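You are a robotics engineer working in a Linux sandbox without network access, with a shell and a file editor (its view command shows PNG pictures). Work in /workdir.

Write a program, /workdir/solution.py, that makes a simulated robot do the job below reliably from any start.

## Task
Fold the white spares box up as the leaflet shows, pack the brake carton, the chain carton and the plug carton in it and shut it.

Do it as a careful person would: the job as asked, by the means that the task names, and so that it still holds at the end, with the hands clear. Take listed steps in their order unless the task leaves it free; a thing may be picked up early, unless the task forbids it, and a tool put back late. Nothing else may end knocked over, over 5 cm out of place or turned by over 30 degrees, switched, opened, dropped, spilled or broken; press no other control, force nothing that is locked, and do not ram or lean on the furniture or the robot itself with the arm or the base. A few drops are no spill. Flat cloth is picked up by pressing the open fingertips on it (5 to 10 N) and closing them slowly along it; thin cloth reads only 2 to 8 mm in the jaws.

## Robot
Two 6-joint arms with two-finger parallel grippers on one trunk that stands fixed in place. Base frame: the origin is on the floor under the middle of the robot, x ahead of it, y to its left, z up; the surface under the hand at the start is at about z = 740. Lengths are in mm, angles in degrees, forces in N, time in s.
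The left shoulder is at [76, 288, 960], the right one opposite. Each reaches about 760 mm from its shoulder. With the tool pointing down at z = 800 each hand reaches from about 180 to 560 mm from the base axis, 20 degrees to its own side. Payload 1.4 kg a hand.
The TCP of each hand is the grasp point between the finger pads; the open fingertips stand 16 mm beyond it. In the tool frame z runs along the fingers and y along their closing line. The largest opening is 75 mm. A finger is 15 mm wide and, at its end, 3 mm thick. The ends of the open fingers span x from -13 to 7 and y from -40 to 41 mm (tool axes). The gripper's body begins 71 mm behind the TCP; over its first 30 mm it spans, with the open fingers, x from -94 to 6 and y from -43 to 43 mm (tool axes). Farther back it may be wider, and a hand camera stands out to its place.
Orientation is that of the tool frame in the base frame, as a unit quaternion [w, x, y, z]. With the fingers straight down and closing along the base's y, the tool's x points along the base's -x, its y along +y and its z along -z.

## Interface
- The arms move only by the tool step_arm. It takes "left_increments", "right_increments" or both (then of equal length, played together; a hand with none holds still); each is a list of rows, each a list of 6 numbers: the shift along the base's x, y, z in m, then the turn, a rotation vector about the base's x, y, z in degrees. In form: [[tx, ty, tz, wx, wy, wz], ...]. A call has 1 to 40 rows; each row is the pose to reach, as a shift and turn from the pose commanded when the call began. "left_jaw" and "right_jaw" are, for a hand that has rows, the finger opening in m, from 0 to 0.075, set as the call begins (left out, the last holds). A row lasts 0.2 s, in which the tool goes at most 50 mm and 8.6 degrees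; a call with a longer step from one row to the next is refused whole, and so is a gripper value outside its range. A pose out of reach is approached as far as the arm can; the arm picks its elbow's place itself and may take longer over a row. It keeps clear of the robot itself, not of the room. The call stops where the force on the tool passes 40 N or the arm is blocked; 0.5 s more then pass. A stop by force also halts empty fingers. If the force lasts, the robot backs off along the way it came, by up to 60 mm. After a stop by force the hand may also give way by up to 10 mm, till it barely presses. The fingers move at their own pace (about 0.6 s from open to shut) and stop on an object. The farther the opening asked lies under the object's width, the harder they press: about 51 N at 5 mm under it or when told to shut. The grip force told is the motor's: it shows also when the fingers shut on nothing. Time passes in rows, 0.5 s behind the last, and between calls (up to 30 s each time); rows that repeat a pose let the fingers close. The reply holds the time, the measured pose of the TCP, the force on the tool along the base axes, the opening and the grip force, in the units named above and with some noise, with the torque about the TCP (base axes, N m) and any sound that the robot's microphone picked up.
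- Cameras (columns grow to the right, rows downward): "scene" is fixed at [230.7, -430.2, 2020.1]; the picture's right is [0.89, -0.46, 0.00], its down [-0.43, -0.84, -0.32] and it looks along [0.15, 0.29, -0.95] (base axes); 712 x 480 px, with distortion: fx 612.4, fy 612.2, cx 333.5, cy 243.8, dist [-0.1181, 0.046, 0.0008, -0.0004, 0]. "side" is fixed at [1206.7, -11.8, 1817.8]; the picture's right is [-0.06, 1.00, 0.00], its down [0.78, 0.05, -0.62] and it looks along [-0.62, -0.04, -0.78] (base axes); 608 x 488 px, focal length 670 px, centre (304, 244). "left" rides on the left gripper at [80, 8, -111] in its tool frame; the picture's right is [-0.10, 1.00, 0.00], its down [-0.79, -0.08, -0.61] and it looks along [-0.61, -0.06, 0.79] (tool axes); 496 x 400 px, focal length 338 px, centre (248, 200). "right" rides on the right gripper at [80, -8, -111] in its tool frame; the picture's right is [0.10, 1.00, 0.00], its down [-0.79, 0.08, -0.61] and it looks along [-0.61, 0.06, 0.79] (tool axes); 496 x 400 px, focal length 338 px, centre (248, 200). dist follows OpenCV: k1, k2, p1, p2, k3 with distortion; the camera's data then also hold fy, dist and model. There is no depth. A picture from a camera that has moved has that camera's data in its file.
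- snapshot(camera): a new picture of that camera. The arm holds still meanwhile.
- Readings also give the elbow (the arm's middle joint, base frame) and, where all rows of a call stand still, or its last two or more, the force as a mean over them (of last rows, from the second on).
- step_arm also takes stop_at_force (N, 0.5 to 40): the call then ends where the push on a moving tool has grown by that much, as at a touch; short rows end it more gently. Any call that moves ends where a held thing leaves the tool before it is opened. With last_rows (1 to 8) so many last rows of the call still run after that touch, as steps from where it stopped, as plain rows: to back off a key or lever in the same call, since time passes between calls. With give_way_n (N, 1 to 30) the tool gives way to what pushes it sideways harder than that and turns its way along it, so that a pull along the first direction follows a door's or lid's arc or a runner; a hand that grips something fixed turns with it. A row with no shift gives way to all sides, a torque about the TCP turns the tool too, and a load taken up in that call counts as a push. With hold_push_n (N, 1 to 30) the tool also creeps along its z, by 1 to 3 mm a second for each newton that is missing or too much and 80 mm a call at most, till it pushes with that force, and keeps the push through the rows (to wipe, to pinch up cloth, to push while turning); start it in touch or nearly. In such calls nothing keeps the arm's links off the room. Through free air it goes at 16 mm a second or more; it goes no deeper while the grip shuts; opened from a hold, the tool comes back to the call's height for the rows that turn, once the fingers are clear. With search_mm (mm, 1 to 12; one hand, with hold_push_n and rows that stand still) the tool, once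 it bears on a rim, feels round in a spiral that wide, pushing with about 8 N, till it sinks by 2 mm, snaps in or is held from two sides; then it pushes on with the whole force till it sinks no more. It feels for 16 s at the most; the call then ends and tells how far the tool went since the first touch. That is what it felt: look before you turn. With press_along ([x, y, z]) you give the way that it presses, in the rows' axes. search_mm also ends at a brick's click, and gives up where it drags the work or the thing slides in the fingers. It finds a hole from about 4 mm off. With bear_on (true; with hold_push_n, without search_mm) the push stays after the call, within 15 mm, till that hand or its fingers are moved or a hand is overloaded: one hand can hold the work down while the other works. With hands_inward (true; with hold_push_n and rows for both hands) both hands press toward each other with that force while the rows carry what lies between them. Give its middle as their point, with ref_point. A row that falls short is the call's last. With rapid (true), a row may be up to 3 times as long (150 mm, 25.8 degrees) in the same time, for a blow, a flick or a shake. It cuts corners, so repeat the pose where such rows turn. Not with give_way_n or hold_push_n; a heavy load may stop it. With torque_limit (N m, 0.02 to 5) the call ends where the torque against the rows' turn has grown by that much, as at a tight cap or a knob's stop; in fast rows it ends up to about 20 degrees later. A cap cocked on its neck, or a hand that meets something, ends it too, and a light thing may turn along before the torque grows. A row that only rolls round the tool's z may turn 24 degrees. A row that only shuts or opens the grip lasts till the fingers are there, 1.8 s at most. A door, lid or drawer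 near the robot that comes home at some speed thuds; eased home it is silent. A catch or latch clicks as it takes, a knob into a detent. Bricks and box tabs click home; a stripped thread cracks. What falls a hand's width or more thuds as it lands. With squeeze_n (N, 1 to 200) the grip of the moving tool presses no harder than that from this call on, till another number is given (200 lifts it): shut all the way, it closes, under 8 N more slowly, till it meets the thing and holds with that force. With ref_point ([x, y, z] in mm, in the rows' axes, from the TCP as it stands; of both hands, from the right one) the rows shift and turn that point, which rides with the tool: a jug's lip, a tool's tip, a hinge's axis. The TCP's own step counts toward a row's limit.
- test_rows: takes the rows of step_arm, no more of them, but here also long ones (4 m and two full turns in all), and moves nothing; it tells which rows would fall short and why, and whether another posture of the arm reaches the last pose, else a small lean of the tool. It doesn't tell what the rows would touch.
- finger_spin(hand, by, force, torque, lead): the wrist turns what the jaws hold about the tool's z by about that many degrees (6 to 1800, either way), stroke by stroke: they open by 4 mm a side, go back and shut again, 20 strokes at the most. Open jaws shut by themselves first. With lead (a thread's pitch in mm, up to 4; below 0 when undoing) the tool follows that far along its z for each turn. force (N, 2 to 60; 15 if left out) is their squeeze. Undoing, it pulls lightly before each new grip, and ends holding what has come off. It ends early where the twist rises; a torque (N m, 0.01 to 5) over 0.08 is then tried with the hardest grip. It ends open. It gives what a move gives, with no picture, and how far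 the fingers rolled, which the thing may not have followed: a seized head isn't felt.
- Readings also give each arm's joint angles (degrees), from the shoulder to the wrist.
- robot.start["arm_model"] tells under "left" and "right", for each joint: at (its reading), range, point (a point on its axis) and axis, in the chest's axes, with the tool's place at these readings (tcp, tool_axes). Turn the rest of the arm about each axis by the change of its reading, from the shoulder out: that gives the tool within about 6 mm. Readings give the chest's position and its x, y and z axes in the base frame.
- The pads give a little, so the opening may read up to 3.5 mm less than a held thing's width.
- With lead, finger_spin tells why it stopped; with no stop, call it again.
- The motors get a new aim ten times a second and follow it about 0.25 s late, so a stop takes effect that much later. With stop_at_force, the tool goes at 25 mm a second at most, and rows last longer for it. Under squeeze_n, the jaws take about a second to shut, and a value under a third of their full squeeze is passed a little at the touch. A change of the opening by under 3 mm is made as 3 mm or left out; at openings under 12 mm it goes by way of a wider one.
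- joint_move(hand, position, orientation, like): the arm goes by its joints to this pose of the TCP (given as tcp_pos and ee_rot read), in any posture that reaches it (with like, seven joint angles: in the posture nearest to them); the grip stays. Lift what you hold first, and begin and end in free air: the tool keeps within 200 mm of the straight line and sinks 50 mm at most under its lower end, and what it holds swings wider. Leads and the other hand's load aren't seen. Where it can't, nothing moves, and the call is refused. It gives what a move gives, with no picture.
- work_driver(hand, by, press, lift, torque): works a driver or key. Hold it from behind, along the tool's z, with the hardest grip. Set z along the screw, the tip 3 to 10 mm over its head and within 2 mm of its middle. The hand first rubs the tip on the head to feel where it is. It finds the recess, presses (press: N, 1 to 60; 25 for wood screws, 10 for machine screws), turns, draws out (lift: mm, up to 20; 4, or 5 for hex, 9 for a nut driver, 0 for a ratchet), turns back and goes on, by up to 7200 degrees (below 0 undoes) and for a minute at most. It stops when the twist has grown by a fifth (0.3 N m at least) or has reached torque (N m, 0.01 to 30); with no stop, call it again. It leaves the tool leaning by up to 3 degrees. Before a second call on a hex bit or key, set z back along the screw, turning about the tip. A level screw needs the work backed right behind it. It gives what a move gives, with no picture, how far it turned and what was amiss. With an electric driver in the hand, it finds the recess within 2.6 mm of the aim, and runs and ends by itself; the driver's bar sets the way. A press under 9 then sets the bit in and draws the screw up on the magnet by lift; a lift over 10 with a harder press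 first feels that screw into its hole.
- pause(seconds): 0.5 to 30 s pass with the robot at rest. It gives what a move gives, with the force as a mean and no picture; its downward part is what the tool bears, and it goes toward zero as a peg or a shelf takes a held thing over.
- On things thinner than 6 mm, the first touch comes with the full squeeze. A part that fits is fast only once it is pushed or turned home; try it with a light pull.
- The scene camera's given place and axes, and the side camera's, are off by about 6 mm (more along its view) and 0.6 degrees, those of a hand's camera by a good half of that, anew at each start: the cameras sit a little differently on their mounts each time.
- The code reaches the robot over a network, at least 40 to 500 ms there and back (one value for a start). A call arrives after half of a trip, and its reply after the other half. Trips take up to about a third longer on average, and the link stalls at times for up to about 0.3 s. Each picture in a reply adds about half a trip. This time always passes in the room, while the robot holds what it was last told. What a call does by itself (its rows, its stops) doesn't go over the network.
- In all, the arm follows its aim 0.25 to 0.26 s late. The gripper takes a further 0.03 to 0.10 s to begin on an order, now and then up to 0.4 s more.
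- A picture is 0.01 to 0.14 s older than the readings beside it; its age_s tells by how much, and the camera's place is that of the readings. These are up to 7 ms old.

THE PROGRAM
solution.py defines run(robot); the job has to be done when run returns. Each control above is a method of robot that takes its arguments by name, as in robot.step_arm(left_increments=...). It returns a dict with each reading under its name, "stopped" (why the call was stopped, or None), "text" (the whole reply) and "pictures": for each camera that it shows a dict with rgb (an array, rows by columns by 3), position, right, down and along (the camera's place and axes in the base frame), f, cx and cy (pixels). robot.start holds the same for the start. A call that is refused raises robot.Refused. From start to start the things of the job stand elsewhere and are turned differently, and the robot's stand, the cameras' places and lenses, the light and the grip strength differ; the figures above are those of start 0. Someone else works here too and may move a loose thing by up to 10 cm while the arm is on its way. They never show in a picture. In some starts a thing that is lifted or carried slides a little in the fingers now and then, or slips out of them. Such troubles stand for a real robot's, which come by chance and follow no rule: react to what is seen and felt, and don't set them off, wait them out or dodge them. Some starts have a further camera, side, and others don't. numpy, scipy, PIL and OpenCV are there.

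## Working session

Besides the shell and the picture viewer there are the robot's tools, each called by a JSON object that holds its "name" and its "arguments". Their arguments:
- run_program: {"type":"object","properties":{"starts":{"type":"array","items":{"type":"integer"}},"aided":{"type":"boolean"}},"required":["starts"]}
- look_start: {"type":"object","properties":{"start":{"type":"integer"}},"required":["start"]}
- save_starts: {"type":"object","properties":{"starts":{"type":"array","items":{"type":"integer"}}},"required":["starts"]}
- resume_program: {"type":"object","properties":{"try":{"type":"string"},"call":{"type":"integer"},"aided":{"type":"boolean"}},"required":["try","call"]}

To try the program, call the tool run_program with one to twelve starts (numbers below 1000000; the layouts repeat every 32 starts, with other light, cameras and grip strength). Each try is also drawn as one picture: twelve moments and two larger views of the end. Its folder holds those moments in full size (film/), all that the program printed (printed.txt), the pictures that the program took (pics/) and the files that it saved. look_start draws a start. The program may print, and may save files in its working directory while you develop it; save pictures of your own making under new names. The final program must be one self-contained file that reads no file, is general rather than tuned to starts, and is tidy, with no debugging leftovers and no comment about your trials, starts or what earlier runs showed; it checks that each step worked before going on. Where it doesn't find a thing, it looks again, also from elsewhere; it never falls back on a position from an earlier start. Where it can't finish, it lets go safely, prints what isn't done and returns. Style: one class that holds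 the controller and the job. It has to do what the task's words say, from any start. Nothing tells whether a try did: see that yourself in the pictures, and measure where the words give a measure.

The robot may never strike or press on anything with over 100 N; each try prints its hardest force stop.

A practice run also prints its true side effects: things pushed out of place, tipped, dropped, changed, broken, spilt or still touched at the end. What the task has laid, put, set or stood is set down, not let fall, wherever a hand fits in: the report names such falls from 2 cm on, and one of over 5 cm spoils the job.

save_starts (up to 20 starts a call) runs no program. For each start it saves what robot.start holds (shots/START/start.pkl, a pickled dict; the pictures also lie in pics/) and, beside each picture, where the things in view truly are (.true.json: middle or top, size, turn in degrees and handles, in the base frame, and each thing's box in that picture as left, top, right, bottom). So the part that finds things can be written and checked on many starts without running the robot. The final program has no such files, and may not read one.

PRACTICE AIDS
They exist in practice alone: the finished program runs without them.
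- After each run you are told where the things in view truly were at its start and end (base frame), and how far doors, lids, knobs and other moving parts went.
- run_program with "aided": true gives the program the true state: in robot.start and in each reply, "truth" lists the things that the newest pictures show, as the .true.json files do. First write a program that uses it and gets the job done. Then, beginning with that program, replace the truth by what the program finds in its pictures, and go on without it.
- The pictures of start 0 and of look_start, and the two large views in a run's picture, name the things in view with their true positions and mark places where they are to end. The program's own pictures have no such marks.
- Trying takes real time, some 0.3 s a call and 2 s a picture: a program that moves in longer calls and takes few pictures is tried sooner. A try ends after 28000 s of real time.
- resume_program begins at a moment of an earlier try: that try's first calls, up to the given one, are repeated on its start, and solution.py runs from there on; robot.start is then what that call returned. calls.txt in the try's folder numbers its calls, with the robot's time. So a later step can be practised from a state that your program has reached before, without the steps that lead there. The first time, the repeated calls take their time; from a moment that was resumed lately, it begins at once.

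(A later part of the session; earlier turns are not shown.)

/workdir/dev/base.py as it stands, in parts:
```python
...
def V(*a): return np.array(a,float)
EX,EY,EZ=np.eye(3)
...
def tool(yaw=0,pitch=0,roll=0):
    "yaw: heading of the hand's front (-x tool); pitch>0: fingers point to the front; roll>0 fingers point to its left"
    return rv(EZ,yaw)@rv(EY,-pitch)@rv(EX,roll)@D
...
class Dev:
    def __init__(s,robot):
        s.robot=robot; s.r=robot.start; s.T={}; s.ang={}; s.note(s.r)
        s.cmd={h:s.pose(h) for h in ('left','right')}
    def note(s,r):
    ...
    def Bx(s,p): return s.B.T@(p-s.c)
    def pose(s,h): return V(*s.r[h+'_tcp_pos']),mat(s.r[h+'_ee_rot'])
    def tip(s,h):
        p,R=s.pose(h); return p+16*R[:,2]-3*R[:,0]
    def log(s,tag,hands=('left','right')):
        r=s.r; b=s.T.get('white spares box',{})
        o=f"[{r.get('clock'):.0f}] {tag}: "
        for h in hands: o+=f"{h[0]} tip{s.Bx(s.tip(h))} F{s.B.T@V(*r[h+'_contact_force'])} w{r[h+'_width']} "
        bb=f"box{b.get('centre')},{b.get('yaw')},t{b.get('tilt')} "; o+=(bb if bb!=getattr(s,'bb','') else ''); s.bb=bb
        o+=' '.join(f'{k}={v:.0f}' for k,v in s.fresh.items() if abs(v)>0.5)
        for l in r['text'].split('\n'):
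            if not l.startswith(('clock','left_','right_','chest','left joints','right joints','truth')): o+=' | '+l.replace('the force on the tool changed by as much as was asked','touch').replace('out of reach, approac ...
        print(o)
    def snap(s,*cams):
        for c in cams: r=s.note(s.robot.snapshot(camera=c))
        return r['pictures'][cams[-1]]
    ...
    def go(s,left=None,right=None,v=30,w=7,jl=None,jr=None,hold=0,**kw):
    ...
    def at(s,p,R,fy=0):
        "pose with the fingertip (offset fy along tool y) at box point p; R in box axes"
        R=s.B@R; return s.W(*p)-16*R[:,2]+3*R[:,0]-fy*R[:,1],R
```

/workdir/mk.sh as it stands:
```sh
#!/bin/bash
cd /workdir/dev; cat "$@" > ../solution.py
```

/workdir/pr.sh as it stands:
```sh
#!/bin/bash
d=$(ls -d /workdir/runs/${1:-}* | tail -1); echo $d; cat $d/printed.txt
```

{"name": "run_program", "arguments": {"starts": [0], "aided": true}}

```text
start 0: the program ran to its end; ended at 44 s after 35 calls; force stops 0; side effects: spares box is still touched; picture: runs/009_start0/film.png
truly, at the start (base frame, mm): white spares box middle [360.0, 78.0, 741.0], turned -78.0 degrees; brake carton middle [439.0, -321.0, 762.0], turned 18.0 degrees; white spares box inside top [362.0, 79.0, 743.0], turned -78.0 degrees; chain carton middle [419.0, -238.0, 761.0], turned 8.0 degrees; plug carton middle [398.0, -156.0, 763.0], turned 17.0 degrees; white spares box front wall middle [262.0, 58.0, 741.0], turned to -0.0 degrees (shut 90.0, open 0.0); spares board middle [420.0, -243.0, 746.0], turned 14.0 degrees; white spares box wall top middle [235.0, 52.0, 741.0], turned to -0.0 degrees (shut 90.0, open 0.0); white spares box inner wall middle [208.0, 47.0, 741.0], turned to 0.0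 degrees (shut 90.0, open 0.0); white spares box left side middle [335.0, 196.0, 741.0], turned to 0.0 degrees (shut 90.0, open 0.0); white spares box right side middle [385.0, -40.0, 741.0], turned to 0.0 degrees (shut 90.0, open 0.0); white spares box left front ear middle [235.0, 175.0, 741.0], turned to -0.0 degrees (shut 90.0, open 0.0); white spares box right front ear middle [285.0, -61.0, 741.0], turned to -0.0 degrees (shut 90.0, open 0.0); white spares box back wall middle [459.0, 99.0, 741.0], turned to -0.0 degrees (shut 90.0, open 0.0); white spares box left back ear middle [434.0, 217.0, 741.0], turned to 0.0 degrees (shut 90.0, open 0.0); white spares box right back ear middle [483.0, -19.0, 741.0], turned to 0.0 degrees (shut 90.0, open 0.0)
truly, at the end (base frame, mm): white spares box middle [361.0, 79.0, 741.0], turned -78.0 degrees; brake carton middle [439.0, -321.0, 762.0], turned 18.0 degrees; white spares box inside top [363.0, 80.0, 743.0], turned -78.0 degrees; chain carton middle [419.0, -238.0, 761.0], turned 8.0 degrees; plug carton middle [398.0, -156.0, 763.0], turned 17.0 degrees; white spares box right side middle [386.0, -39.0, 741.0], turned to 0.1 degrees (shut 90.0, open 0.0); white spares box left side middle [336.0, 197.0, 742.0], turned to 0.6 degrees (shut 90.0, open 0.0); white spares box front wall middle [262.0, 58.0, 742.0], turned to 0.0 degrees (shut 90.0, open 0.0); white spares box right front ear middle [286.0, -60.0, 742.0], turned to 0.0 degrees (shut 90.0, open 0.0); white spares box wall top middle [236.0, 53.0, 742.0], turned to -0.0 degrees (shut 90.0, open 0.0); white spares box left front ear middle [236.0, 176.0, 742.0], turned to -0.0 degrees (shut 90.0, open 0.0); white spares box left back ear middle [434.0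, 218.0, 742.0], turned to 0.0 degrees (shut 90.0, open 0.0); white spares box inner wall middle [209.0, 47.0, 742.0], turned to -0.0 degrees (shut 90.0, open 0.0); white spares box back wall middle [460.0, 100.0, 741.0], turned to 0.0 degrees (shut 90.0, open 0.0); white spares box right back ear middle [484.0, -18.0, 742.0], turned to 0.0 degrees (shut 90.0, open 0.0); white spares box left lid wing middle [533.0, 228.0, 742.0], turned to -0.0 degrees (shut 90.0, open 0.0)
truly, parts that move: white spares box front wall turns from 90 (shut) to 0 (open) degrees: -0 at the start, -0 to -0 on the way, 0 at the end; white spares box wall top turns from 90 (shut) to 0 (open) degrees: -0 at the start, -0 to -0 on the way, -0 at the end; white spares box inner wall turns from 90 (shut) to 0 (open) degrees: 0 at the start, 0 to 0 on the way, -0 at the end; white spares box left side turns from 90 (shut) to 0 (open) degrees: 0 at the start, 0 to 5.6 on the way, 0.6 at the end; white spares box right side turns from 90 (shut) to 0 (open) degrees: 0 at the start, 0 to 0.1 on the way, 0.1 at the end; white spares box left front ear turns from 90 (shut) to 0 (open) degrees: -0 at the start, -0 to -0 on the way, -0 at the end; white spares box right front ear turns from 90 (shut) to 0 (open) degrees: -0 at the start, -0 to -0 on the way, 0 at the end; white spares box back wall turns from 90 (shut) to 0 (open) degrees: -0 at the start, -0 to -0 on the way, 0 at the end
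[7] press: r tip[ 50.5 -20.4   4.2] F[ 2.8 -3.  19.5] w0.0 box[360.0, 78.0, 741.0],-78.0,t0 
roll 4
[10] touch: l tip[-112.4    0.1    2.6] F[1.2 1.1 2.1] w75.0 box[360.0, 79.0, 741.0],-78.0,t0  | stopped in row 6 (left hand): touch; the commanded pose now lies on the row's line, as far along as the tool g
[12] in: l tip[-107.4    0.3    3.5] F[-4.2 -2.   0.6] w75.0 ls=1
[14] in: l tip[-106.8   -0.     2.4] F[-8.4 -1.8  0.5] w75.0 ls=1
[16] in: l tip[-106.1   -0.9    3.1] F[-11.5   0.1   6. ] w75.0 ls=4
[18] up: l tip[-106.    -0.3    3.8] F[-9.4 -0.6 -0.3] w75.0 ls=4
[19] up: l tip[-106.    -0.2    4.1] F[-7.8  0.3 -2.2] w75.0 ls=5
[20] up: l tip[-105.6   -0.1    5.2] F[-7.7  2.8 -2.9] w75.0 ls=6
[21] up: l tip[-86.5  -1.3   8.9] F[ 1.   2.  -3.2] w75.0 ls=1
[22] up: l tip[-83.8  -0.4  10.8] F[ 0.   0.7 -2.1] w75.0 ls=1
[23] up: l tip[-83.3  -0.2  13.2] F[-1.1  0.9 -2.3] w75.0 ls=1
[24] up: l tip[-82.5  -0.1  14.7] F[ 0.2  0.5 -2.6] w75.0 box[361.0, 79.0, 741.0],-78.0,t0 ls=1
[24] end: l tip[-82.5  -0.1  14.7] F[ 0.2  0.5 -2.6] w75.0 r tip[ 51.1 -21.3   3.9] F[ 4.1 -5.4 21.9] w0.0 ls=1
roll -4
[29] touch: l tip[-109.7   -1.9    4.3] F[-1.2  0.1  1.6] w75.0 ls=1 | stopped in row 4 (left hand): touch; the commanded pose now lies on the row's line, as far along as the tool g
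[31] in: l tip[-102.8    1.4    4.6] F[-0.9  0.2  1.2] w75.0 ls=1
[33] in: l tip[-93.   -0.7   5.4] F[-1.5 -0.6  2.2] w75.0 ls=1
[35] in: l tip[-88.8  -1.7   5.8] F[-4.6 -0.8  7. ] w74.5 ls=1
[36] up: l tip[-88.4  -1.5   6.3] F[-3.2 -1.4  2.5] w74.8 ls=1
[37] up: l tip[-84.8  -1.2   6.5] F[ 0.6  1.  -1.6] w75.0 ls=1
[38] up: l tip[-84.2  -0.8   7.4] F[-0.   1.8 -1.2] w75.0 ls=1
[40] up: l tip[-83.4  -0.2   9.9] F[-0.5  0.5 -2.2] w75.0 ls=1
[41] up: l tip[-83.4  -0.   12.9] F[ 0.8  2.1 -1.4] w75.0 ls=1
[42] up: l tip[-83.5  -0.4  15.3] F[ 0.9  0.6 -2.1] w75.0 ls=1
[42] end: l tip[-83.5  -0.4  15.3] F[ 0.9  0.6 -2.1] w75.0 r tip[ 50.6 -21.    4. ] F[ 4.2 -6.  21.6] w0.0 ls=1
```

```bash
cd /workdir; ./pr.sh | head -14; python3 mont.py last left,right,side 0.8 3 '1:'
```

```text
/workdir/runs/009_start0
[7] press: r tip[ 50.5 -20.4   4.2] F[ 2.8 -3.  19.5] w0.0 box[360.0, 78.0, 741.0],-78.0,t0 
roll 4
[10] touch: l tip[-112.4    0.1    2.6] F[1.2 1.1 2.1] w75.0 box[360.0, 79.0, 741.0],-78.0,t0  | stopped in row 6 (left hand): touch; the commanded pose now lies on the row's line, as far along as the tool g
[12] in: l tip[-107.4    0.3    3.5] F[-4.2 -2.   0.6] w75.0 ls=1
[14] in: l tip[-106.8   -0.     2.4] F[-8.4 -1.8  0.5] w75.0 ls=1
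[16] in: l tip[-106.1   -0.9    3.1] F[-11.5   0.1   6. ] w75.0 ls=4
[18] up: l tip[-106.    -0.3    3.8] F[-9.4 -0.6 -0.3] w75.0 ls=4
[19] up: l tip[-106.    -0.2    4.1] F[-7.8  0.3 -2.2] w75.0 ls=5
[20] up: l tip[-105.6   -0.1    5.2] F[-7.7  2.8 -2.9] w75.0 ls=6
[21] up: l tip[-86.5  -1.3   8.9] F[ 1.   2.  -3.2] w75.0 ls=1
[22] up: l tip[-83.8  -0.4  10.8] F[ 0.   0.7 -2.1] w75.0 ls=1
[23] up: l tip[-83.3  -0.2  13.2] F[-1.1  0.9 -2.3] w75.0 ls=1
[24] up: l tip[-82.5  -0.1  14.7] F[ 0.2  0.5 -2.6] w75.0 box[361.0, 79.0, 741.0],-78.0,t0 ls=1
/workdir/runs/009_start0 6
```

```bash
cd /workdir; cat > dev/e1.py <<'EOF'
def run(robot):
    s=Dev(robot); s.snap('side')
    Rr=tool(135,25)
    s.go(left=s.at((-151,0,100),tool(90,0,0),37.5),jl=75)
    s.go(right=[s.at((50,-20,100),Rr),s.at((50,-20,10),Rr)],jr=0)
    s.go(right=[s.cmd['right']],hold=5,hold_push_n=25,bear_on=True,press_along=[0,0,-1]); s.log('press',['right'])
    L=['left']
    for roll in (18,10,4):
        print('roll',roll)
        Rl=tool(90,0,-roll)
        s.go(left=[s.at((-148,0,40),Rl,37.5),s.at((-148,0,10),Rl,37.5)])
        s.go(left=s.at((-148,0,-15),Rl,37.5),v=3,stop_at_force=6); s.log('touch',L)
        p,R=s.cmd['left']
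        for i in range(9):
            fz=s.r['left_contact_force'][2]
            p=p+s.B@V(6,0,0.8 if i==0 else np.clip((fz-2)*0.4,0,3)); s.go(left=(p,R),v=2); s.log('in',L)
            if s.ang['ls']>25 or s.Bx(s.tip('left'))[0]>-90: break
        s.snap('left','side'); s.log('end')
        if s.ang['ls']>10: break
        s.go(left=(s.pose('left')[0]-s.B@V(5,0,0),R));s.go(left=(s.pose('left')[0]+30*EZ,R))
    if s.ang['ls']>10:
        for a in (45,70,90,110,130,150):
            def arc(b,r=30): return s.at((-96.5-r*np.cos(np.radians(b))-1.5*np.sin(np.radians(b)),0,1.5+r*np.sin(np.radians(b))),tool(90,0,-25),37.5)
            s.go(left=[arc(b) for b in np.linspace(max(15,s.ang['ls']),a,6)],v=8,hold=1); s.log(f'fold {a}',L)
            s.go(left=[arc(b) for b in np.linspace(a,15,10)],v=8,hold=1); s.log(f'back',L)
        s.note(robot.pause(seconds=10)); s.log('wait',L)
        s.snap('left','side')
EOF
./mk.sh base.py e1.py
```

```text
(no output)
```

{"name": "run_program", "arguments": {"starts": [0], "aided": true}}

```text
start 0: the program ran to its end; ended at 60 s after 45 calls; force stops 0; side effects: spares box is still touched; picture: runs/010_start0/film.png
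truly, at the start (base frame, mm): white spares box middle [360.0, 78.0, 741.0], turned -78.0 degrees; brake carton middle [439.0, -321.0, 762.0], turned 18.0 degrees; white spares box inside top [362.0, 79.0, 743.0], turned -78.0 degrees; chain carton middle [419.0, -238.0, 761.0], turned 8.0 degrees; plug carton middle [398.0, -156.0, 763.0], turned 17.0 degrees; white spares box front wall middle [262.0, 58.0, 741.0], turned to -0.0 degrees (shut 90.0, open 0.0); spares board middle [420.0, -243.0, 746.0], turned 14.0 degrees; white spares box wall top middle [235.0, 52.0, 741.0], turned to -0.0 degrees (shut 90.0, open 0.0); white spares box inner wall middle [208.0, 47.0, 741.0], turned to 0.0 degrees (shut 90.0, open 0.0); white spares box left side middle [335.0, 196.0, 741.0], turned to 0.0 degrees (shut 90.0, open 0.0); white spares box right side middle [385.0, -40.0, 741.0], turned to 0.0 degrees (shut 90.0, open 0.0); white spares box left front ear middle [235.0, 175.0, 741.0], turned to -0.0 degrees (shut 90.0, open 0.0); white spares box right front ear middle [285.0, -61.0, 741.0], turned to -0.0 degrees (shut 90.0, open 0.0); white spares box back wall middle [459.0, 99.0, 741.0], turned to -0.0 degrees (shut 90.0, open 0.0); white spares box left back ear middle [434.0, 217.0, 741.0], turned to 0.0 degrees (shut 90.0, open 0.0); white spares box right back ear middle [483.0, -19.0, 741.0], turned to 0.0 degrees (shut 90.0, open 0.0)
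truly, at the end (base frame, mm): white spares box middle [361.0, 79.0, 741.0], turned -78.0 degrees; brake carton middle [439.0, -321.0, 762.0], turned 18.0 degrees; white spares box inside top [363.0, 80.0, 743.0], turned -78.0 degrees; chain carton middle [419.0, -238.0, 761.0], turned 8.0 degrees; plug carton middle [398.0, -156.0, 763.0], turned 17.0 degrees; white spares box left side middle [336.0, 197.0, 741.0], turned to -0.0 degrees (shut 90.0, open 0.0); white spares box right side middle [387.0, -39.0, 741.0], turned to 0.1 degrees (shut 90.0, open 0.0); white spares box front wall middle [263.0, 58.0, 742.0], turned to 0.0 degrees (shut 90.0, open 0.0); white spares box right front ear middle [286.0, -60.0, 742.0], turned to 0.0 degrees (shut 90.0, open 0.0); white spares box left front ear middle [236.0, 176.0, 742.0], turned to 0.0 degrees (shut 90.0, open 0.0); white spares box wall top middle [236.0, 52.0, 742.0], turned to -0.0 degrees (shut 90.0, open 0.0); white spares box left back ear middle [434.0, 218.0, 742.0], turned to 0.0 degrees (shut 90.0, open 0.0); white spares box inner wall middle [210.0, 47.0, 742.0], turned to -0.0 degrees (shut 90.0, open 0.0); white spares box back wall middle [460.0, 100.0, 741.0], turned to 0.0 degrees (shut 90.0, open 0.0); white spares box right back ear middle [485.0, -18.0, 742.0], turned to 0.0 degrees (shut 90.0, open 0.0); white spares box left lid wing middle [533.0, 228.0, 742.0], turned to -0.0 degrees (shut 90.0, open 0.0)
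truly, parts that move: white spares box front wall turns from 90 (shut) to 0 (open) degrees: -0 at the start, -0 to -0 on the way, 0 at the end; white spares box wall top turns from 90 (shut) to 0 (open) degrees: -0 at the start, -0 to -0 on the way, -0 at the end; white spares box inner wall turns from 90 (shut) to 0 (open) degrees: 0 at the start, 0 to 0 on the way, -0 at the end; white spares box left side turns from 90 (shut) to 0 (open) degrees: 0 at the start, 0 to 4.6 on the way, -0 at the end; white spares box right side turns from 90 (shut) to 0 (open) degrees: 0 at the start, 0 to 0.1 on the way, 0.1 at the end; white spares box left front ear turns from 90 (shut) to 0 (open) degrees: -0 at the start, -0 to -0 on the way, 0 at the end; white spares box right front ear turns from 90 (shut) to 0 (open) degrees: -0 at the start, -0 to -0 on the way, 0 at the end; white spares box back wall turns from 90 (shut) to 0 (open) degrees: -0 at the start, -0 to -0 on the way, 0 at the end
 50.5 -20.7   3.5] F[ 6.2 -7.4 25.9] w0.0 box[360.0, 78.0, 741.0],-78.0,t0 
roll 18
[11] touch: l tip[-111.7    0.3   10.9] F[-0.   4.2  2.2] w75.0 box[360.0, 79.0, 741.0],-78.0,t0  | stopped in row 7 (left hand): touch; the commanded pose now lies on the row's line, as far along as the tool g
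[12] in: l tip[-108.2   -0.8   11.3] F[-1.9 -2.8  2.3] w75.0 
[14] in: l tip[-107.5   -1.3   10. ] F[-4.7 -2.2  3.4] w75.0 
[15] in: l tip[-106.8   -1.6    9.1] F[-7.9 -2.4  3.8] w75.0 
[17] in: l tip[-106.2   -2.     8.4] F[-8.2 -1.3  4.6] w75.0 
[18] in: l tip[-105.9   -2.5    8.1] F[-9.1 -2.   0.1] w75.0 
[20] in: l tip[-105.2   -4.3    6.6] F[-11.9  -1.8   6. ] w75.0 box[361.0, 79.0, 741.0],-78.0,t0 
[21] in: l tip[-104.8   -4.4    6.4] F[-14.2  -2.1   2.2] w75.0 ls=1
[23] in: l tip[-104.1   -4.7    5.2] F[-15.5  -0.8   0.6] w75.0 
[24] in: l tip[-103.8   -4.8    4.3] F[-18.5  -0.8   0.9] w75.0 
[24] end: l tip[-103.8   -4.8    4.3] F[-18.5  -0.8   0.9] w75.0 r tip[ 51.1 -21.6   3.5] F[ 5.8 -6.2 25.7] w0.0 
roll 10
[31] touch: l tip[-110.6   -0.9    6.7] F[1.6 1.8 1. ] w75.0  | stopped in row 6 (left hand): touch; the commanded pose now lies on the row's line, as far along as the tool g
[32] in: l tip[-107.7   -1.     6.8] F[-2.7 -2.9  1.7] w75.0 
[34] in: l tip[-107.3   -1.     5.4] F[-5.6 -2.5  1.6] w75.0 
[35] in: l tip[-106.8   -1.8    4.3] F[-7.  -1.3  4.2] w75.0 
[37] in: l tip[-106.2   -1.9    4. ] F[-9.1 -0.8  1.4] w75.0 ls=1
[38] in: l tip[-105.9   -1.8    2.9] F[-10.4  -1.    1.5] w75.0 
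[40] in: l tip[-105.7   -2.4    2.5] F[-12.2  -0.4   0.3] w75.0 
[41] in: l tip[-105.2   -2.5    2.5] F[-14.1   0.5   1.2] w75.0 ls=1
[42] in: l tip[-104.7   -2.8    3.4] F[-17.3   1.3   1.4] w75.0 ls=3
[44] in: l tip[-104.1   -3.2    3.5] F[-17.5   0.7   3.7] w75.0 ls=5
[44] end: l tip[-104.1   -3.2    3.5] F[-17.5   0.7   3.7] w75.0 r tip[ 51.2 -21.1   3.8] F[ 5.6 -5.8 25.8] w0.0 ls=5
roll 4
[50] touch: l tip[-109.    -0.9    2.9] F[-0.1  1.5  2. ] w75.0  | stopped in row 5 (left hand): touch; the commanded pose now lies on the row's line, as far along as the tool g
[51] in: l tip[-108.2   -2.7    4.2] F[-2.8 -1.8  0.4] w75.0 
[52] in: l tip[-107.6   -3.7    4.4] F[-4.5 -2.6  1.3] w75.0 
[54] in: l tip[-97.4  -3.1   5.2] F[-3.  -2.9  2.6] w75.0 
[55] in: l tip[-91.4  -2.3   5. ] F[-3.9 -2.1  1.7] w75.0 
[57] in: l tip[-84.9  -1.7   5.2] F[-2.8 -2.2  1.8] w75.0 
[57] end: l tip[-84.9  -1.7   5.2] F[-2.8 -2.2  1.8] w75.0 r tip[ 50.7 -20.7   3.9] F[ 4.9 -5.2 24.3] w0.0
```

```bash
cd /workdir; ./pr.sh | head -14; python3 mont.py last left,right,side 0.8 3 '1:'
```

```text
/workdir/runs/010_start0
[7] press: r tip[ 50.5 -20.7   3.5] F[ 6.2 -7.4 25.9] w0.0 box[360.0, 78.0, 741.0],-78.0,t0 
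roll 18
[11] touch: l tip[-111.7    0.3   10.9] F[-0.   4.2  2.2] w75.0 box[360.0, 79.0, 741.0],-78.0,t0  | stopped in row 7 (left hand): touch; the commanded pose now lies on the row's line, as far along as the tool g
[12] in: l tip[-108.2   -0.8   11.3] F[-1.9 -2.8  2.3] w75.0 
[14] in: l tip[-107.5   -1.3   10. ] F[-4.7 -2.2  3.4] w75.0 
[15] in: l tip[-106.8   -1.6    9.1] F[-7.9 -2.4  3.8] w75.0 
[17] in: l tip[-106.2   -2.     8.4] F[-8.2 -1.3  4.6] w75.0 
[18] in: l tip[-105.9   -2.5    8.1] F[-9.1 -2.   0.1] w75.0 
[20] in: l tip[-105.2   -4.3    6.6] F[-11.9  -1.8   6. ] w75.0 box[361.0, 79.0, 741.0],-78.0,t0 
[21] in: l tip[-104.8   -4.4    6.4] F[-14.2  -2.1   2.2] w75.0 ls=1
[23] in: l tip[-104.1   -4.7    5.2] F[-15.5  -0.8   0.6] w75.0 
[24] in: l tip[-103.8   -4.8    4.3] F[-18.5  -0.8   0.9] w75.0 
[24] end: l tip[-103.8   -4.8    4.3] F[-18.5  -0.8   0.9] w75.0 r tip[ 51.1 -21.6   3.5] F[ 5.8 -6.2 25.7] w0.0 
/workdir/runs/010_start0 6
```

```bash
cd /workdir; python3 - <<'EOF'
s=open('dev/base.py').read()
s=s.replace("""o+=f"{h[0]} tip{s.Bx(s.tip(h))} F{s.B.T@V(*r[h+'_contact_force'])} w{r[h+'_width']} \"""","""o+=f"{h[0]} tip{s.Bx(s.tip(h)+s.fy*s.pose(h)[1][:,1]*(h=='left'))} F{s.B.T@V(*r[h+'_contact_force'])} e{s.B.T@Rot.from_matrix(s.pose(h)[1]@s.cmd[h][1].T).as_rotvec(degrees=True)} w{r[h+'_width']:.0f} \"""")
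s=s.replace("s.robot=robot;","s.robot=robot; s.fy=0;")
open('dev/base.py','w').write(s)
EOF
cat > dev/e1.py <<'EOF'
def run(robot):
    s=Dev(robot); s.snap('side'); s.fy=37.5
    Rr=tool(135,25)
    s.go(left=s.at((-151,0,100),tool(90,0,0),37.5),jl=75)
    s.go(right=[s.at((50,-20,100),Rr),s.at((50,-20,10),Rr)],jr=0)
    s.go(right=[s.cmd['right']],hold=5,hold_push_n=25,bear_on=True,press_along=[0,0,-1])
    L=['left']
    for roll,n,v in ((16,5,4),(25,6,10)):
        print('roll',roll)
        Rl=tool(90,0,-roll)
        s.go(left=[s.at((-148,0,40),Rl,37.5),s.at((-148,0,10),Rl,37.5)])
        s.go(left=s.at((-148,0,-15),Rl,37.5),v=3,stop_at_force=6); s.log('touch',L)
        p,R=s.cmd['left']
        for i in range(n):
            fz=s.r['left_contact_force'][2]
            p=p+s.B@V(7,0,0.8 if i==0 else np.clip((fz-2)*0.4,0,3)); s.go(left=(p,R),v=2); s.log('in',L)
        for i in range(3):
            p=p+s.B@V(0,0,6); s.go(left=(p,R),v=v); s.log('up',L)
            if s.ang['ls']>25: break
        s.snap('left','side'); s.log('end')
        if s.ang['ls']>10: break
        s.go(left=(s.pose('left')[0]-s.B@V(5,0,0),R));s.go(left=(s.pose('left')[0]+30*EZ,R))
    if s.ang['ls']>10:
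        def arc(b,r=32): return s.at((-96.5-r*np.cos(np.radians(b))-1.5*np.sin(np.radians(b)),0,1.5+r*np.sin(np.radians(b))),tool(90,0,-25),37.5)
        s.go(left=[arc(b) for b in np.linspace(max(15,s.ang['ls']),15,6)],v=8,hold=1); s.log(f'back',L)
        for a in (70,90,110,130,150):
            s.go(left=[arc(b) for b in np.linspace(max(15,s.ang['ls']),a,6)],v=8,hold=1); s.log(f'fold {a}',L)
            s.go(left=[arc(b) for b in np.linspace(a,15,10)],v=8,hold=1); s.log(f'back',L)
        s.note(robot.pause(seconds=10)); s.log('wait',L)
        s.snap('left','side')
EOF
./mk.sh base.py e1.py
```

```text
(no output)
```

{"name": "run_program", "arguments": {"starts": [0], "aided": true}}

```text
start 0: the program ran to its end; ended at 43 s after 33 calls; force stops 0; side effects: spares box is still touched; picture: runs/011_start0/film.png
truly, at the start (base frame, mm): white spares box middle [360.0, 78.0, 741.0], turned -78.0 degrees; brake carton middle [439.0, -321.0, 762.0], turned 18.0 degrees; white spares box inside top [362.0, 79.0, 743.0], turned -78.0 degrees; chain carton middle [419.0, -238.0, 761.0], turned 8.0 degrees; plug carton middle [398.0, -156.0, 763.0], turned 17.0 degrees; white spares box front wall middle [262.0, 58.0, 741.0], turned to -0.0 degrees (shut 90.0, open 0.0); spares board middle [420.0, -243.0, 746.0], turned 14.0 degrees; white spares box wall top middle [235.0, 52.0, 741.0], turned to -0.0 degrees (shut 90.0, open 0.0); white spares box inner wall middle [208.0, 47.0, 741.0], turned to 0.0 degrees (shut 90.0, open 0.0); white spares box left side middle [335.0, 196.0, 741.0], turned to 0.0 degrees (shut 90.0, open 0.0); white spares box right side middle [385.0, -40.0, 741.0], turned to 0.0 degrees (shut 90.0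, open 0.0); white spares box left front ear middle [235.0, 175.0, 741.0], turned to -0.0 degrees (shut 90.0, open 0.0); white spares box right front ear middle [285.0, -61.0, 741.0], turned to -0.0 degrees (shut 90.0, open 0.0); white spares box back wall middle [459.0, 99.0, 741.0], turned to -0.0 degrees (shut 90.0, open 0.0); white spares box left back ear middle [434.0, 217.0, 741.0], turned to 0.0 degrees (shut 90.0, open 0.0); white spares box right back ear middle [483.0, -19.0, 741.0], turned to 0.0 degrees (shut 90.0, open 0.0)
truly, at the end (base frame, mm): white spares box middle [361.0, 79.0, 741.0], turned -78.0 degrees; brake carton middle [439.0, -321.0, 762.0], turned 18.0 degrees; white spares box inside top [363.0, 80.0, 743.0], turned -78.0 degrees; chain carton middle [419.0, -238.0, 761.0], turned 8.0 degrees; plug carton middle [398.0, -156.0, 763.0], turned 17.0 degrees; white spares box right side middle [386.0, -39.0, 741.0], turned to 0.1 degrees (shut 90.0, open 0.0); white spares box left side middle [336.0, 197.0, 741.0], turned to 0.0 degrees (shut 90.0, open 0.0); white spares box front wall middle [263.0, 58.0, 742.0], turned to 0.0 degrees (shut 90.0, open 0.0); white spares box right front ear middle [286.0, -60.0, 742.0], turned to 0.0 degrees (shut 90.0, open 0.0); white spares box wall top middle [236.0, 53.0, 742.0], turned to -0.0 degrees (shut 90.0, open 0.0); white spares box left front ear middle [236.0, 176.0, 742.0], turned to 0.0 degrees (shut 90.0, open 0.0); white spares box left back ear middle [434.0, 218.0, 742.0], turned to 0.0 degrees (shut 90.0, open 0.0); white spares box inner wall middle [209.0, 47.0, 742.0], turned to -0.0 degrees (shut 90.0, open 0.0); white spares box back wall middle [460.0, 100.0, 741.0],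 turned to 0.0 degrees (shut 90.0, open 0.0); white spares box right back ear middle [484.0, -18.0, 742.0], turned to 0.0 degrees (shut 90.0, open 0.0); white spares box left lid wing middle [533.0, 228.0, 742.0], turned to -0.0 degrees (shut 90.0, open 0.0)
truly, parts that move: white spares box front wall turns from 90 (shut) to 0 (open) degrees: -0 at the start, -0 to -0 on the way, 0 at the end; white spares box wall top turns from 90 (shut) to 0 (open) degrees: -0 at the start, -0 to -0 on the way, -0 at the end; white spares box inner wall turns from 90 (shut) to 0 (open) degrees: 0 at the start, 0 to 0 on the way, -0 at the end; white spares box left side turns from 90 (shut) to 0 (open) degrees: 0 at the start, 0 to 3.7 on the way, 0 at the end; white spares box right side turns from 90 (shut) to 0 (open) degrees: 0 at the start, 0 to 0.1 on the way, 0.1 at the end; white spares box left front ear turns from 90 (shut) to 0 (open) degrees: -0 at the start, -0 to -0 on the way, 0 at the end; white spares box right front ear turns from 90 (shut) to 0 (open) degrees: -0 at the start, -0 to -0 on the way, 0 at the end; white spares box back wall turns from 90 (shut) to 0 (open) degrees: -0 at the start, -0 to -0 on the way, 0 at the end
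roll 16
[11] touch: l tip[-147.5    0.2   -0.5] F[0.5 0.4 1.8] e[0. 0. 0.] w75 box[360.0, 79.0, 741.0],-78.0,t0  | stopped in row 6 (left hand): touch; the commanded pose now lies on the row's line, as far along as the tool g
[12] in: l tip[-143.9    0.    -0.3] F[-2.6  0.2  3.3] e[ 0.1  0.6 -0.8] w75 
[14] in: l tip[-143.6   -0.    -0.4] F[-5.  -1.6  5.1] e[ 0.6  2.  -0.9] w75 
[15] in: l tip[-143.    -1.3    0.2] F[-8.7 -3.8  1.7] e[ 0.3  3.8 -1.3] w75 
[17] in: l tip[-142.6   -1.7    0.3] F[-8.8 -1.1  1.6] e[ 0.3  5.3 -1.4] w75 
[18] in: l tip[-142.4   -1.7    0.1] F[-10.9  -2.4   1.3] e[ 0.5  7.  -1.8] w75 
[20] up: l tip[-142.2   -3.2    4.3] F[-8.   2.2 -2.4] e[ 0.5  7.3 -1.9] w75 box[361.0, 79.0, 741.0],-78.0,t0 ls=4
[21] up: l tip[-114.8   -0.2   11.1] F[-0.8 -0.2 -1.5] e[ 0.3  0.3 -0.5] w75 
[22] up: l tip[-114.3   -0.1   16.8] F[ 0.3  1.3 -1.9] e[ 0.4  0.2 -0.5] w75 
[22] end: l tip[-114.3   -0.1   16.8] F[ 0.3  1.3 -1.9] e[ 0.4  0.2 -0.5] w75 r tip[ 50.8 -21.6   3.5] F[ 4.8 -6.7 25.4] e[-0.2 -0.1 -0.4] w0 
roll 25
[28] touch: l tip[-150.1    0.    -0.5] F[-0.1  1.3  1.1] e[0. 0. 0.] w75  | stopped in row 6 (left hand): touch; the commanded pose now lies on the row's line, as far along as the tool g
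[30] in: l tip[-144.     0.5    0.6] F[-0.6 -0.1  1.5] e[ 0.2  0.3 -0.3] w75 
[31] in: l tip[-143.    -1.    -0.5] F[-5.6 -2.3  6.4] e[-0.2  1.7 -0.3] w75 
[33] in: l tip[-142.4   -1.    -0.4] F[-8.4 -0.1  7.9] e[ 0.1  3.7 -0.4] w75 
[34] in: l tip[-142.2   -1.4   -0.3] F[-10.    2.    5.6] e[ 0.6  5.5 -0.7] w75 
[36] in: l tip[-141.9   -1.1   -0.4] F[-12.2  -2.9   4.6] e[ 0.7  7.  -1. ] w75 
[37] in: l tip[-141.3   -1.8   -0.2] F[-14.3   0.3   5.6] e[ 1.   8.8 -1.1] w75 
[38] up: l tip[-119.2   -3.3    7.1] F[ 1.   0.4 -2.3] e[ 0.   3.3 -0.6] w75 
[40] up: l tip[-107.     1.6   15.7] F[-0.8 -0.  -2.6] e[ 0.3  0.1 -0.4] w75 
[40] up: l tip[-107.1    0.5   22.2] F[-0.2  1.2 -2.4] e[ 0.4  0.2 -0.3] w75 
[40] end: l tip[-107.1    0.5   22.2] F[-0.2  1.2 -2.4] e[ 0.4  0.2 -0.3] w75 r tip[ 50.3 -21.    3.8] F[ 4.6 -5.9 25.3] e[-0.1  0.  -0.4] w0
```

```bash
cd /workdir; ./pr.sh | head -14; python3 mont.py last left,right,side 0.8 3 '1:'
```

```text
/workdir/runs/011_start0
roll 16
[11] touch: l tip[-147.5    0.2   -0.5] F[0.5 0.4 1.8] e[0. 0. 0.] w75 box[360.0, 79.0, 741.0],-78.0,t0  | stopped in row 6 (left hand): touch; the commanded pose now lies on the row's line, as far along as the tool g
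[12] in: l tip[-143.9    0.    -0.3] F[-2.6  0.2  3.3] e[ 0.1  0.6 -0.8] w75 
[14] in: l tip[-143.6   -0.    -0.4] F[-5.  -1.6  5.1] e[ 0.6  2.  -0.9] w75 
[15] in: l tip[-143.    -1.3    0.2] F[-8.7 -3.8  1.7] e[ 0.3  3.8 -1.3] w75 
[17] in: l tip[-142.6   -1.7    0.3] F[-8.8 -1.1  1.6] e[ 0.3  5.3 -1.4] w75 
[18] in: l tip[-142.4   -1.7    0.1] F[-10.9  -2.4   1.3] e[ 0.5  7.  -1.8] w75 
[20] up: l tip[-142.2   -3.2    4.3] F[-8.   2.2 -2.4] e[ 0.5  7.3 -1.9] w75 box[361.0, 79.0, 741.0],-78.0,t0 ls=4
[21] up: l tip[-114.8   -0.2   11.1] F[-0.8 -0.2 -1.5] e[ 0.3  0.3 -0.5] w75 
[22] up: l tip[-114.3   -0.1   16.8] F[ 0.3  1.3 -1.9] e[ 0.4  0.2 -0.5] w75 
[22] end: l tip[-114.3   -0.1   16.8] F[ 0.3  1.3 -1.9] e[ 0.4  0.2 -0.5] w75 r tip[ 50.8 -21.6   3.5] F[ 4.8 -6.7 25.4] e[-0.2 -0.1 -0.4] w0 
roll 25
[28] touch: l tip[-150.1    0.    -0.5] F[-0.1  1.3  1.1] e[0. 0. 0.] w75  | stopped in row 6 (left hand): touch; the commanded pose now lies on the row's line, as far along as the tool g
/workdir/runs/011_start0 4
```

```bash
cd /workdir; sed -i "s/f'{k}={v:.0f}' for k,v in s.fresh.items() if abs(v)>0.5/f'{k}={v:.1f}' for k,v in s.fresh.items() if abs(v)>0.25/" dev/base.py
cat > dev/e1.py <<'EOF'
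def run(robot):
    s=Dev(robot); s.snap('side'); s.fy=37.5
    Rr=tool(135,25)
    s.go(left=s.at((-151,0,100),tool(90,0,0),37.5),jl=75)
    L=['left']
    for hx,roll,n in ((50,16,7),(125,12,4)):
        s.go(right=[s.at((hx,0,100),Rr),s.at((hx,0,10),Rr)],jr=0)
        s.go(right=[s.cmd['right']],hold=5,hold_push_n=25,bear_on=True,press_along=[0,0,-1])
        print('roll',roll)
        Rl=tool(90,0,-roll)
        s.go(left=[s.at((-148,0,40),Rl,37.5),s.at((-148,0,10),Rl,37.5)])
        s.go(left=s.at((-148,0,-15),Rl,37.5),v=3,stop_at_force=6)
        p,R=s.cmd['left']
        for i in range(n):
            fz=s.r['left_contact_force'][2]
            p=p+s.B@V(7,0,0.5 if i==0 else np.clip((fz-4)*0.4,-1,3)); s.go(left=(p,R),v=2)
        s.log('in',L)
        for i in range(14):
            p=p+s.B@V(0,0,2 if i<8 else 6); s.go(left=(p,R),v=2); s.log('up',L)
            if s.ang['ls']>25 or s.Bx(s.tip('left'))[0]>-92: break
            if i in (3,9): s.snap('left')
        s.snap('left','side'); s.log('end')
        if s.ang['ls']>10: break
        s.go(left=(s.pose('left')[0]+30*EZ,R))
        s.go(right=(s.pose('right')[0]+30*EZ,s.cmd['right'][1]))
    if s.ang['ls']>10:
        def arc(b,r=32): return s.at((-96.5-r*np.cos(np.radians(b))-1.5*np.sin(np.radians(b)),0,1.5+r*np.sin(np.radians(b))),tool(90,0,-25),37.5)
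        s.go(left=[arc(b) for b in np.linspace(max(15,s.ang['ls']),15,6)],v=8,hold=1); s.log(f'back',L)
        for a in (70,90,110,130,150):
            s.go(left=[arc(b) for b in np.linspace(max(15,s.ang['ls']),a,6)],v=8,hold=1); s.log(f'fold {a}',L)
            s.go(left=[arc(b) for b in np.linspace(a,15,10)],v=8,hold=1); s.log(f'back',L)
        s.note(robot.pause(seconds=10)); s.log('wait',L)
        s.snap('left','side')
    else:
        s.go(right=[s.at((50,0,40),Rr),s.at((50,0,10),Rr)],jr=0)
        s.go(right=[s.cmd['right']],hold=3,hold_push_n=8,press_along=[0,0,-1]); s.log('press',['right'])
        for i in range(3):
            p,R=s.pose('right')[0],s.cmd['right'][1]; s.cmd['right']=(p,R)
            s.go(right=(p-15*EX,R),v=3,hold_push_n=8,press_along=[0,0,-1]); s.log('drag',['right'])
EOF
./mk.sh base.py e1.py
```

```text
(no output)
```

{"name": "run_program", "arguments": {"starts": [0], "aided": true}}

```text
start 0: the program ran to its end; ended at 73 s after 58 calls; force stops 1, the hardest at 40 N; side effects: spares box is still touched; picture: runs/012_start0/film.png
truly, at the start (base frame, mm): white spares box middle [360.0, 78.0, 741.0], turned -78.0 degrees; brake carton middle [439.0, -321.0, 762.0], turned 18.0 degrees; white spares box inside top [362.0, 79.0, 743.0], turned -78.0 degrees; chain carton middle [419.0, -238.0, 761.0], turned 8.0 degrees; plug carton middle [398.0, -156.0, 763.0], turned 17.0 degrees; white spares box front wall middle [262.0, 58.0, 741.0], turned to -0.0 degrees (shut 90.0, open 0.0); spares board middle [420.0, -243.0, 746.0], turned 14.0 degrees; white spares box wall top middle [235.0, 52.0, 741.0], turned to -0.0 degrees (shut 90.0, open 0.0); white spares box inner wall middle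 [208.0, 47.0, 741.0], turned to 0.0 degrees (shut 90.0, open 0.0); white spares box left side middle [335.0, 196.0, 741.0], turned to 0.0 degrees (shut 90.0, open 0.0); white spares box right side middle [385.0, -40.0, 741.0], turned to 0.0 degrees (shut 90.0, open 0.0); white spares box left front ear middle [235.0, 175.0, 741.0], turned to -0.0 degrees (shut 90.0, open 0.0); white spares box right front ear middle [285.0, -61.0, 741.0], turned to -0.0 degrees (shut 90.0, open 0.0); white spares box back wall middle [459.0, 99.0, 741.0], turned to -0.0 degrees (shut 90.0, open 0.0); white spares box left back ear middle [434.0, 217.0, 741.0], turned to 0.0 degrees (shut 90.0, open 0.0); white spares box right back ear middle [483.0, -19.0, 741.0], turned to 0.0 degrees (shut 90.0, open 0.0)
truly, at the end (base frame, mm): white spares box middle [353.0, 85.0, 741.0], turned -79.0 degrees; brake carton middle [439.0, -321.0, 762.0], turned 18.0 degrees; white spares box inside top [354.0, 85.0, 743.0], turned -79.0 degrees; chain carton middle [419.0, -238.0, 761.0], turned 8.0 degrees; plug carton middle [398.0, -156.0, 763.0], turned 17.0 degrees; white spares box right side middle [377.0, -33.0, 742.0], turned to 0.8 degrees (shut 90.0, open 0.0); white spares box front wall middle [254.0, 65.0, 742.0], turned to 0.0 degrees (shut 90.0, open 0.0); white spares box left side middle [329.0, 203.0, 742.0], turned to 0.8 degrees (shut 90.0, open 0.0); white spares box right front ear middle [276.0, -53.0, 742.0], turned to 0.7 degrees (shut 90.0, open 0.0); white spares box wall top middle [227.0, 60.0, 742.0], turned to -0.0 degrees (shut 90.0, open 0.0); white spares box back wall middle [452.0, 105.0, 741.0], turned to 0.0 degrees (shut 90.0, open 0.0); white spares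 box right back ear middle [475.0, -13.0, 742.0], turned to 0.6 degrees (shut 90.0, open 0.0); white spares box left back ear middle [427.0, 223.0, 742.0], turned to 0.1 degrees (shut 90.0, open 0.0); white spares box left front ear middle [229.0, 183.0, 742.0], turned to -0.0 degrees (shut 90.0, open 0.0); white spares box inner wall middle [201.0, 54.0, 742.0], turned to -0.0 degrees (shut 90.0, open 0.0); white spares box lid middle [545.0, 124.0, 742.0], turned to -0.0 degrees (shut 90.0, open 0.0)
truly, parts that move: white spares box front wall turns from 90 (shut) to 0 (open) degrees: -0 at the start, -0 to 0.2 on the way, 0 at the end; white spares box wall top turns from 90 (shut) to 0 (open) degrees: -0 at the start, -0 to -0 on the way, -0 at the end; white spares box inner wall turns from 90 (shut) to 0 (open) degrees: 0 at the start, 0 to 0 on the way, -0 at the end; white spares box left side turns from 90 (shut) to 0 (open) degrees: 0 at the start, 0 to 11.4 on the way, 0.8 at the end; white spares box right side turns from 90 (shut) to 0 (open) degrees: 0 at the start, -0.1 to 10.6 on the way, 0.8 at the end; white spares box left front ear turns from 90 (shut) to 0 (open) degrees: -0 at the start, -0 to -0 on the way, -0 at the end; white spares box right front ear turns from 90 (shut) to 0 (open) degrees: -0 at the start, -0 to 0.7 on the way, 0.7 at the end; white spares box back wall turns from 90 (shut) to 0 (open) degrees: -0 at the start, -0 to 3 on the way, 0 at the end
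1.4] w75 box[361.0, 79.0, 745.0],-78.0,t2 rs=2.0 rfe=0.6 rbe=0.6 bw=0.6 | stops so far: 1, the hardest at 40 N
[52] up: l tip[-143.8   -2.4   11.4] F[-7.5  1.3 -3.1] e[ 0.3  5.6 -1.4] w75 box[361.0, 78.0, 746.0],-78.0,t2 rs=2.3 ls=0.3 rfe=0.6 rbe=0.6 bw=0.7 | stops so far: 1, the hardest at 40 N
[53] up: l tip[-143.9   -2.4   14.7] F[-5.9 -0.5 -2.8] e[ 0.2  5.8 -1.4] w75 box[361.0, 78.0, 747.0],-78.0,t3 rs=3.0 ls=0.6 rfe=0.6 rbe=0.6 bw=1.0 | stops so far: 1, the hardest at 40 N
[55] up: l tip[-143.6   -2.4   20.3] F[-4.6 -0.1 -2.5] e[ 0.1  5.7 -1.3] w75 box[361.0, 78.0, 749.0],-78.0,t4 rs=4.3 ls=0.9 rfe=0.6 rbe=0.6 bw=1.4 | stops so far: 1, the hardest at 40 N
[56] up: l tip[-143.1   -2.3   26.2] F[-4.4  1.4 -3.3] e[ 0.4  5.5 -1.3] w75 box[361.0, 78.0, 751.0],-78.0,t6 rs=5.6 ls=1.3 rfe=0.6 rbe=0.6 bw=1.8 | stops so far: 1, the hardest at 40 N
[58] up: l tip[-142.4   -2.1   31. ] F[-5.9 -0.1 -2.5] e[ 0.3  5.4 -1.3] w75 box[361.0, 78.0, 753.0],-78.0,t7 rs=6.6 ls=1.6 rfe=0.6 rbe=0.6 bw=2.0 | stops so far: 1, the hardest at 40 N
[59] up: l tip[-142.7   -2.2   38.3] F[-4.4  3.  -2.4] e[ 0.5  5.1 -1.3] w75 box[361.0, 77.0, 756.0],-78.0,t8 rs=8.2 ls=2.0 rfe=0.6 rbe=0.6 bw=2.4 | stops so far: 1, the hardest at 40 N
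[60] up: l tip[-141.9   -1.8   43.7] F[-4.1 -0.1 -2.1] e[ 0.3  5.2 -1.3] w75 box[361.0, 77.0, 758.0],-78.0,t10 rs=9.4 ls=2.4 rfe=0.6 rbe=0.6 bw=2.7 | stops so far: 1, the hardest at 40 N
[62] up: l tip[-141.    -1.9   49.4] F[-4.2 -0.  -1.3] e[ 0.   4.9 -1.2] w75 box[361.0, 77.0, 760.0],-78.0,t11 rs=10.6 ls=2.7 rfe=0.6 rbe=0.6 bw=3.0 | stops so far: 1, the hardest at 40 N
[62] end: l tip[-141.    -1.9   49.4] F[-4.2 -0.  -1.3] e[ 0.   4.9 -1.2] w75 r tip[124.2   1.2   2.4] F[ 3.  -6.6 24.7] e[-0.3  0.2 -0. ] w0 rs=10.6 ls=2.7 rfe=0.6 rbe=0.6 bw=3.0 | stops so far: 1, the hardest at 40 N
[68] press: r tip[49.6 -2.6  5.5] F[ 1.6 -2.4  9.9] e[-0.4 -0.2  0.2] w0 box[361.0, 79.0, 741.0],-78.0,t0 rs=0.8 ls=0.8 rfe=0.7 rbe=0.6 lid=-0.3 | stops so far: 1, the hardest at 40 N
[70] drag: r tip[47.3 -4.7  5.5] F[ 2.3  3.  10.8] e[ 2.4 -0.8  0. ] w0 rs=0.8 ls=0.8 rfe=0.7 rbe=0.6 lid=-0.3 | stops so far: 1, the hardest at 40 N
[71] drag: r tip[46.5 -5.9  5.5] F[ 3.1  5.  10.2] e[ 5.5 -1.2 -0.5] w0 box[360.0, 80.0, 741.0],-78.0,t0 rs=0.8 ls=0.8 rfe=0.7 rbe=0.6 | stops so far: 1, the hardest at 40 N
[73] drag: r tip[46.1 -7.8  5.6] F[0.6 7.6 4.4] e[ 6.9 -0.2 -0.8] w0 box[353.0, 85.0, 741.0],-79.0,t0 rs=0.8 ls=0.8 rfe=0.7 rbe=0.6 | stops so far: 1, the hardest at 40 N
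```

```bash
cd /workdir; ./pr.sh | head -14; python3 mont.py last left,right,side 0.8 3 '1:'
```

```text
/workdir/runs/012_start0
roll 16
[22] in: l tip[-141.4   -1.8    0.8] F[-15.5  -1.1   2.3] e[ 0.8 10.4 -2. ] w75 box[361.0, 79.0, 741.0],-78.0,t0 ls=0.7
[23] up: l tip[-141.3   -1.7    1.2] F[-14.9   0.4  -0.4] e[ 0.8 10.4 -2. ] w75 ls=1.1
[24] up: l tip[-141.4   -1.8    3.1] F[-12.5   5.3  -2.6] e[ 0.8 10.4 -2. ] w75 ls=3.0
[25] up: l tip[-142.2   -1.4    4.2] F[-13.8   2.2  -2.5] e[ 0.8 10.4 -2. ] w75 box[361.0, 78.0, 741.0],-78.0,t0 ls=4.4
[26] up: l tip[-142.    -1.4    6.7] F[-11.3   4.   -3.3] e[ 0.9 10.5 -2. ] w75 ls=7.3
[27] up: l tip[-142.    -1.4    8.5] F[-9.7  5.8 -3.2] e[ 1.  10.3 -1.9] w75 ls=9.6
[28] up: l tip[-141.5   -1.4   10.1] F[-10.3   3.4  -3.4] e[ 1.1 10.3 -1.9] w75 ls=11.4
[29] up: l tip[-106.    -2.6   14.4] F[ 0.   0.2 -1.7] e[-0.2  1.5 -0.5] w75 
[29] end: l tip[-106.    -2.6   14.4] F[ 0.   0.2 -1.7] e[-0.2  1.5 -0.5] w75 r tip[49.8 -1.4  3.6] F[ 6.5 -6.4 26.1] e[-0.5 -0.3 -0.2] w0 
roll 12
[45] in: l tip[-143.1   -2.7    0.1] F[-8.2 -2.   1.9] e[ 0.1  5.3 -1.3] w75 box[361.0, 79.0, 742.0],-78.0,t0 rfe=0.6 rbe=0.6 | stops so far: 1, the hardest at 40 N
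[46] up: l tip[-143.    -2.6    0.7] F[-8.7  0.1 -2.3] e[ 0.2  5.4 -1.4] w75 rfe=0.6 rbe=0.6 | stops so far: 1, the hardest at 40 N
/workdir/runs/012_start0 7
```

```bash
cd /workdir
python3 - <<'EOF'
s=open('dev/base.py').read()
s=s.replace("'right joints','truth'","'right joints','truth','stops so far'")
open('dev/base.py','w').write(s)
EOF
cat > dev/e1.py <<'EOF'
def run(robot):
    s=Dev(robot); s.snap('side'); 
    Rr=tool(135,25); L=['left']
    Rl=tool(0,0,12); fy=-37.5; s.fy=fy
    s.go(left=s.at((-118,-137,100),Rl,fy),jl=75)
    s.go(right=[s.at((60,30,100),Rr),s.at((60,30,10),Rr)],jr=0)
    s.go(right=[s.cmd['right']],hold=5,hold_push_n=22,bear_on=True,press_along=[0,0,-1])
    s.go(left=s.at((-118,-138,10),Rl,fy)); s.log('above')
    s.go(left=s.at((-118,-138,-15),Rl,fy),v=3,stop_at_force=6); s.log('touch',L)
    p,R=s.cmd['left']; s.snap('left')
    for i in range(4):
        fz=s.r['left_contact_force'][2]
        p=p+s.B@V(0,7,0.5 if i==0 else np.clip((fz-4)*0.4,-1,3)); s.go(left=(p,R),v=2); s.log('in',L)
    for a in range(5,66,10):
        t=np.radians(a); s.go(left=(p+s.B@V(0,60*(1-np.cos(t))-a*0.15,60*np.sin(t)),R),v=3); s.log('up',L)
    s.snap('left','side')
    s.go(left=(s.pose('left')[0]+s.B@V(0,-10,20),R)); s.log('off',L)
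    Rl=tool(0,0,20)
    def arc(b,r=42): 
        t=np.radians(b); return s.at((-120,-73.5-r*np.cos(t)-1.5*np.sin(t),1.5+r*np.sin(t)-1.5*np.cos(t)),Rl,fy)
    a0=s.ang['lfe']
    if a0>12:
        s.go(left=[s.at((-120,-150,70),Rl,fy),s.at((-120,-150,6),Rl,fy),arc(8)],v=12)
        for a in (70,90,110,130,150):
            s.go(left=[arc(b) for b in np.linspace(max(10,s.ang['lfe']-10),a,6)],v=8,hold=1); s.log(f'fold {a}',L)
            s.go(left=[arc(b) for b in np.linspace(a,10,10)],v=8,hold=1); s.log(f'back',L)
        s.note(robot.pause(seconds=10)); s.log('wait',L)
        s.note(robot.pause(seconds=20)); s.log('wait',L)
        s.snap('left','side')
EOF
./mk.sh base.py e1.py
```

```text
(no output)
```

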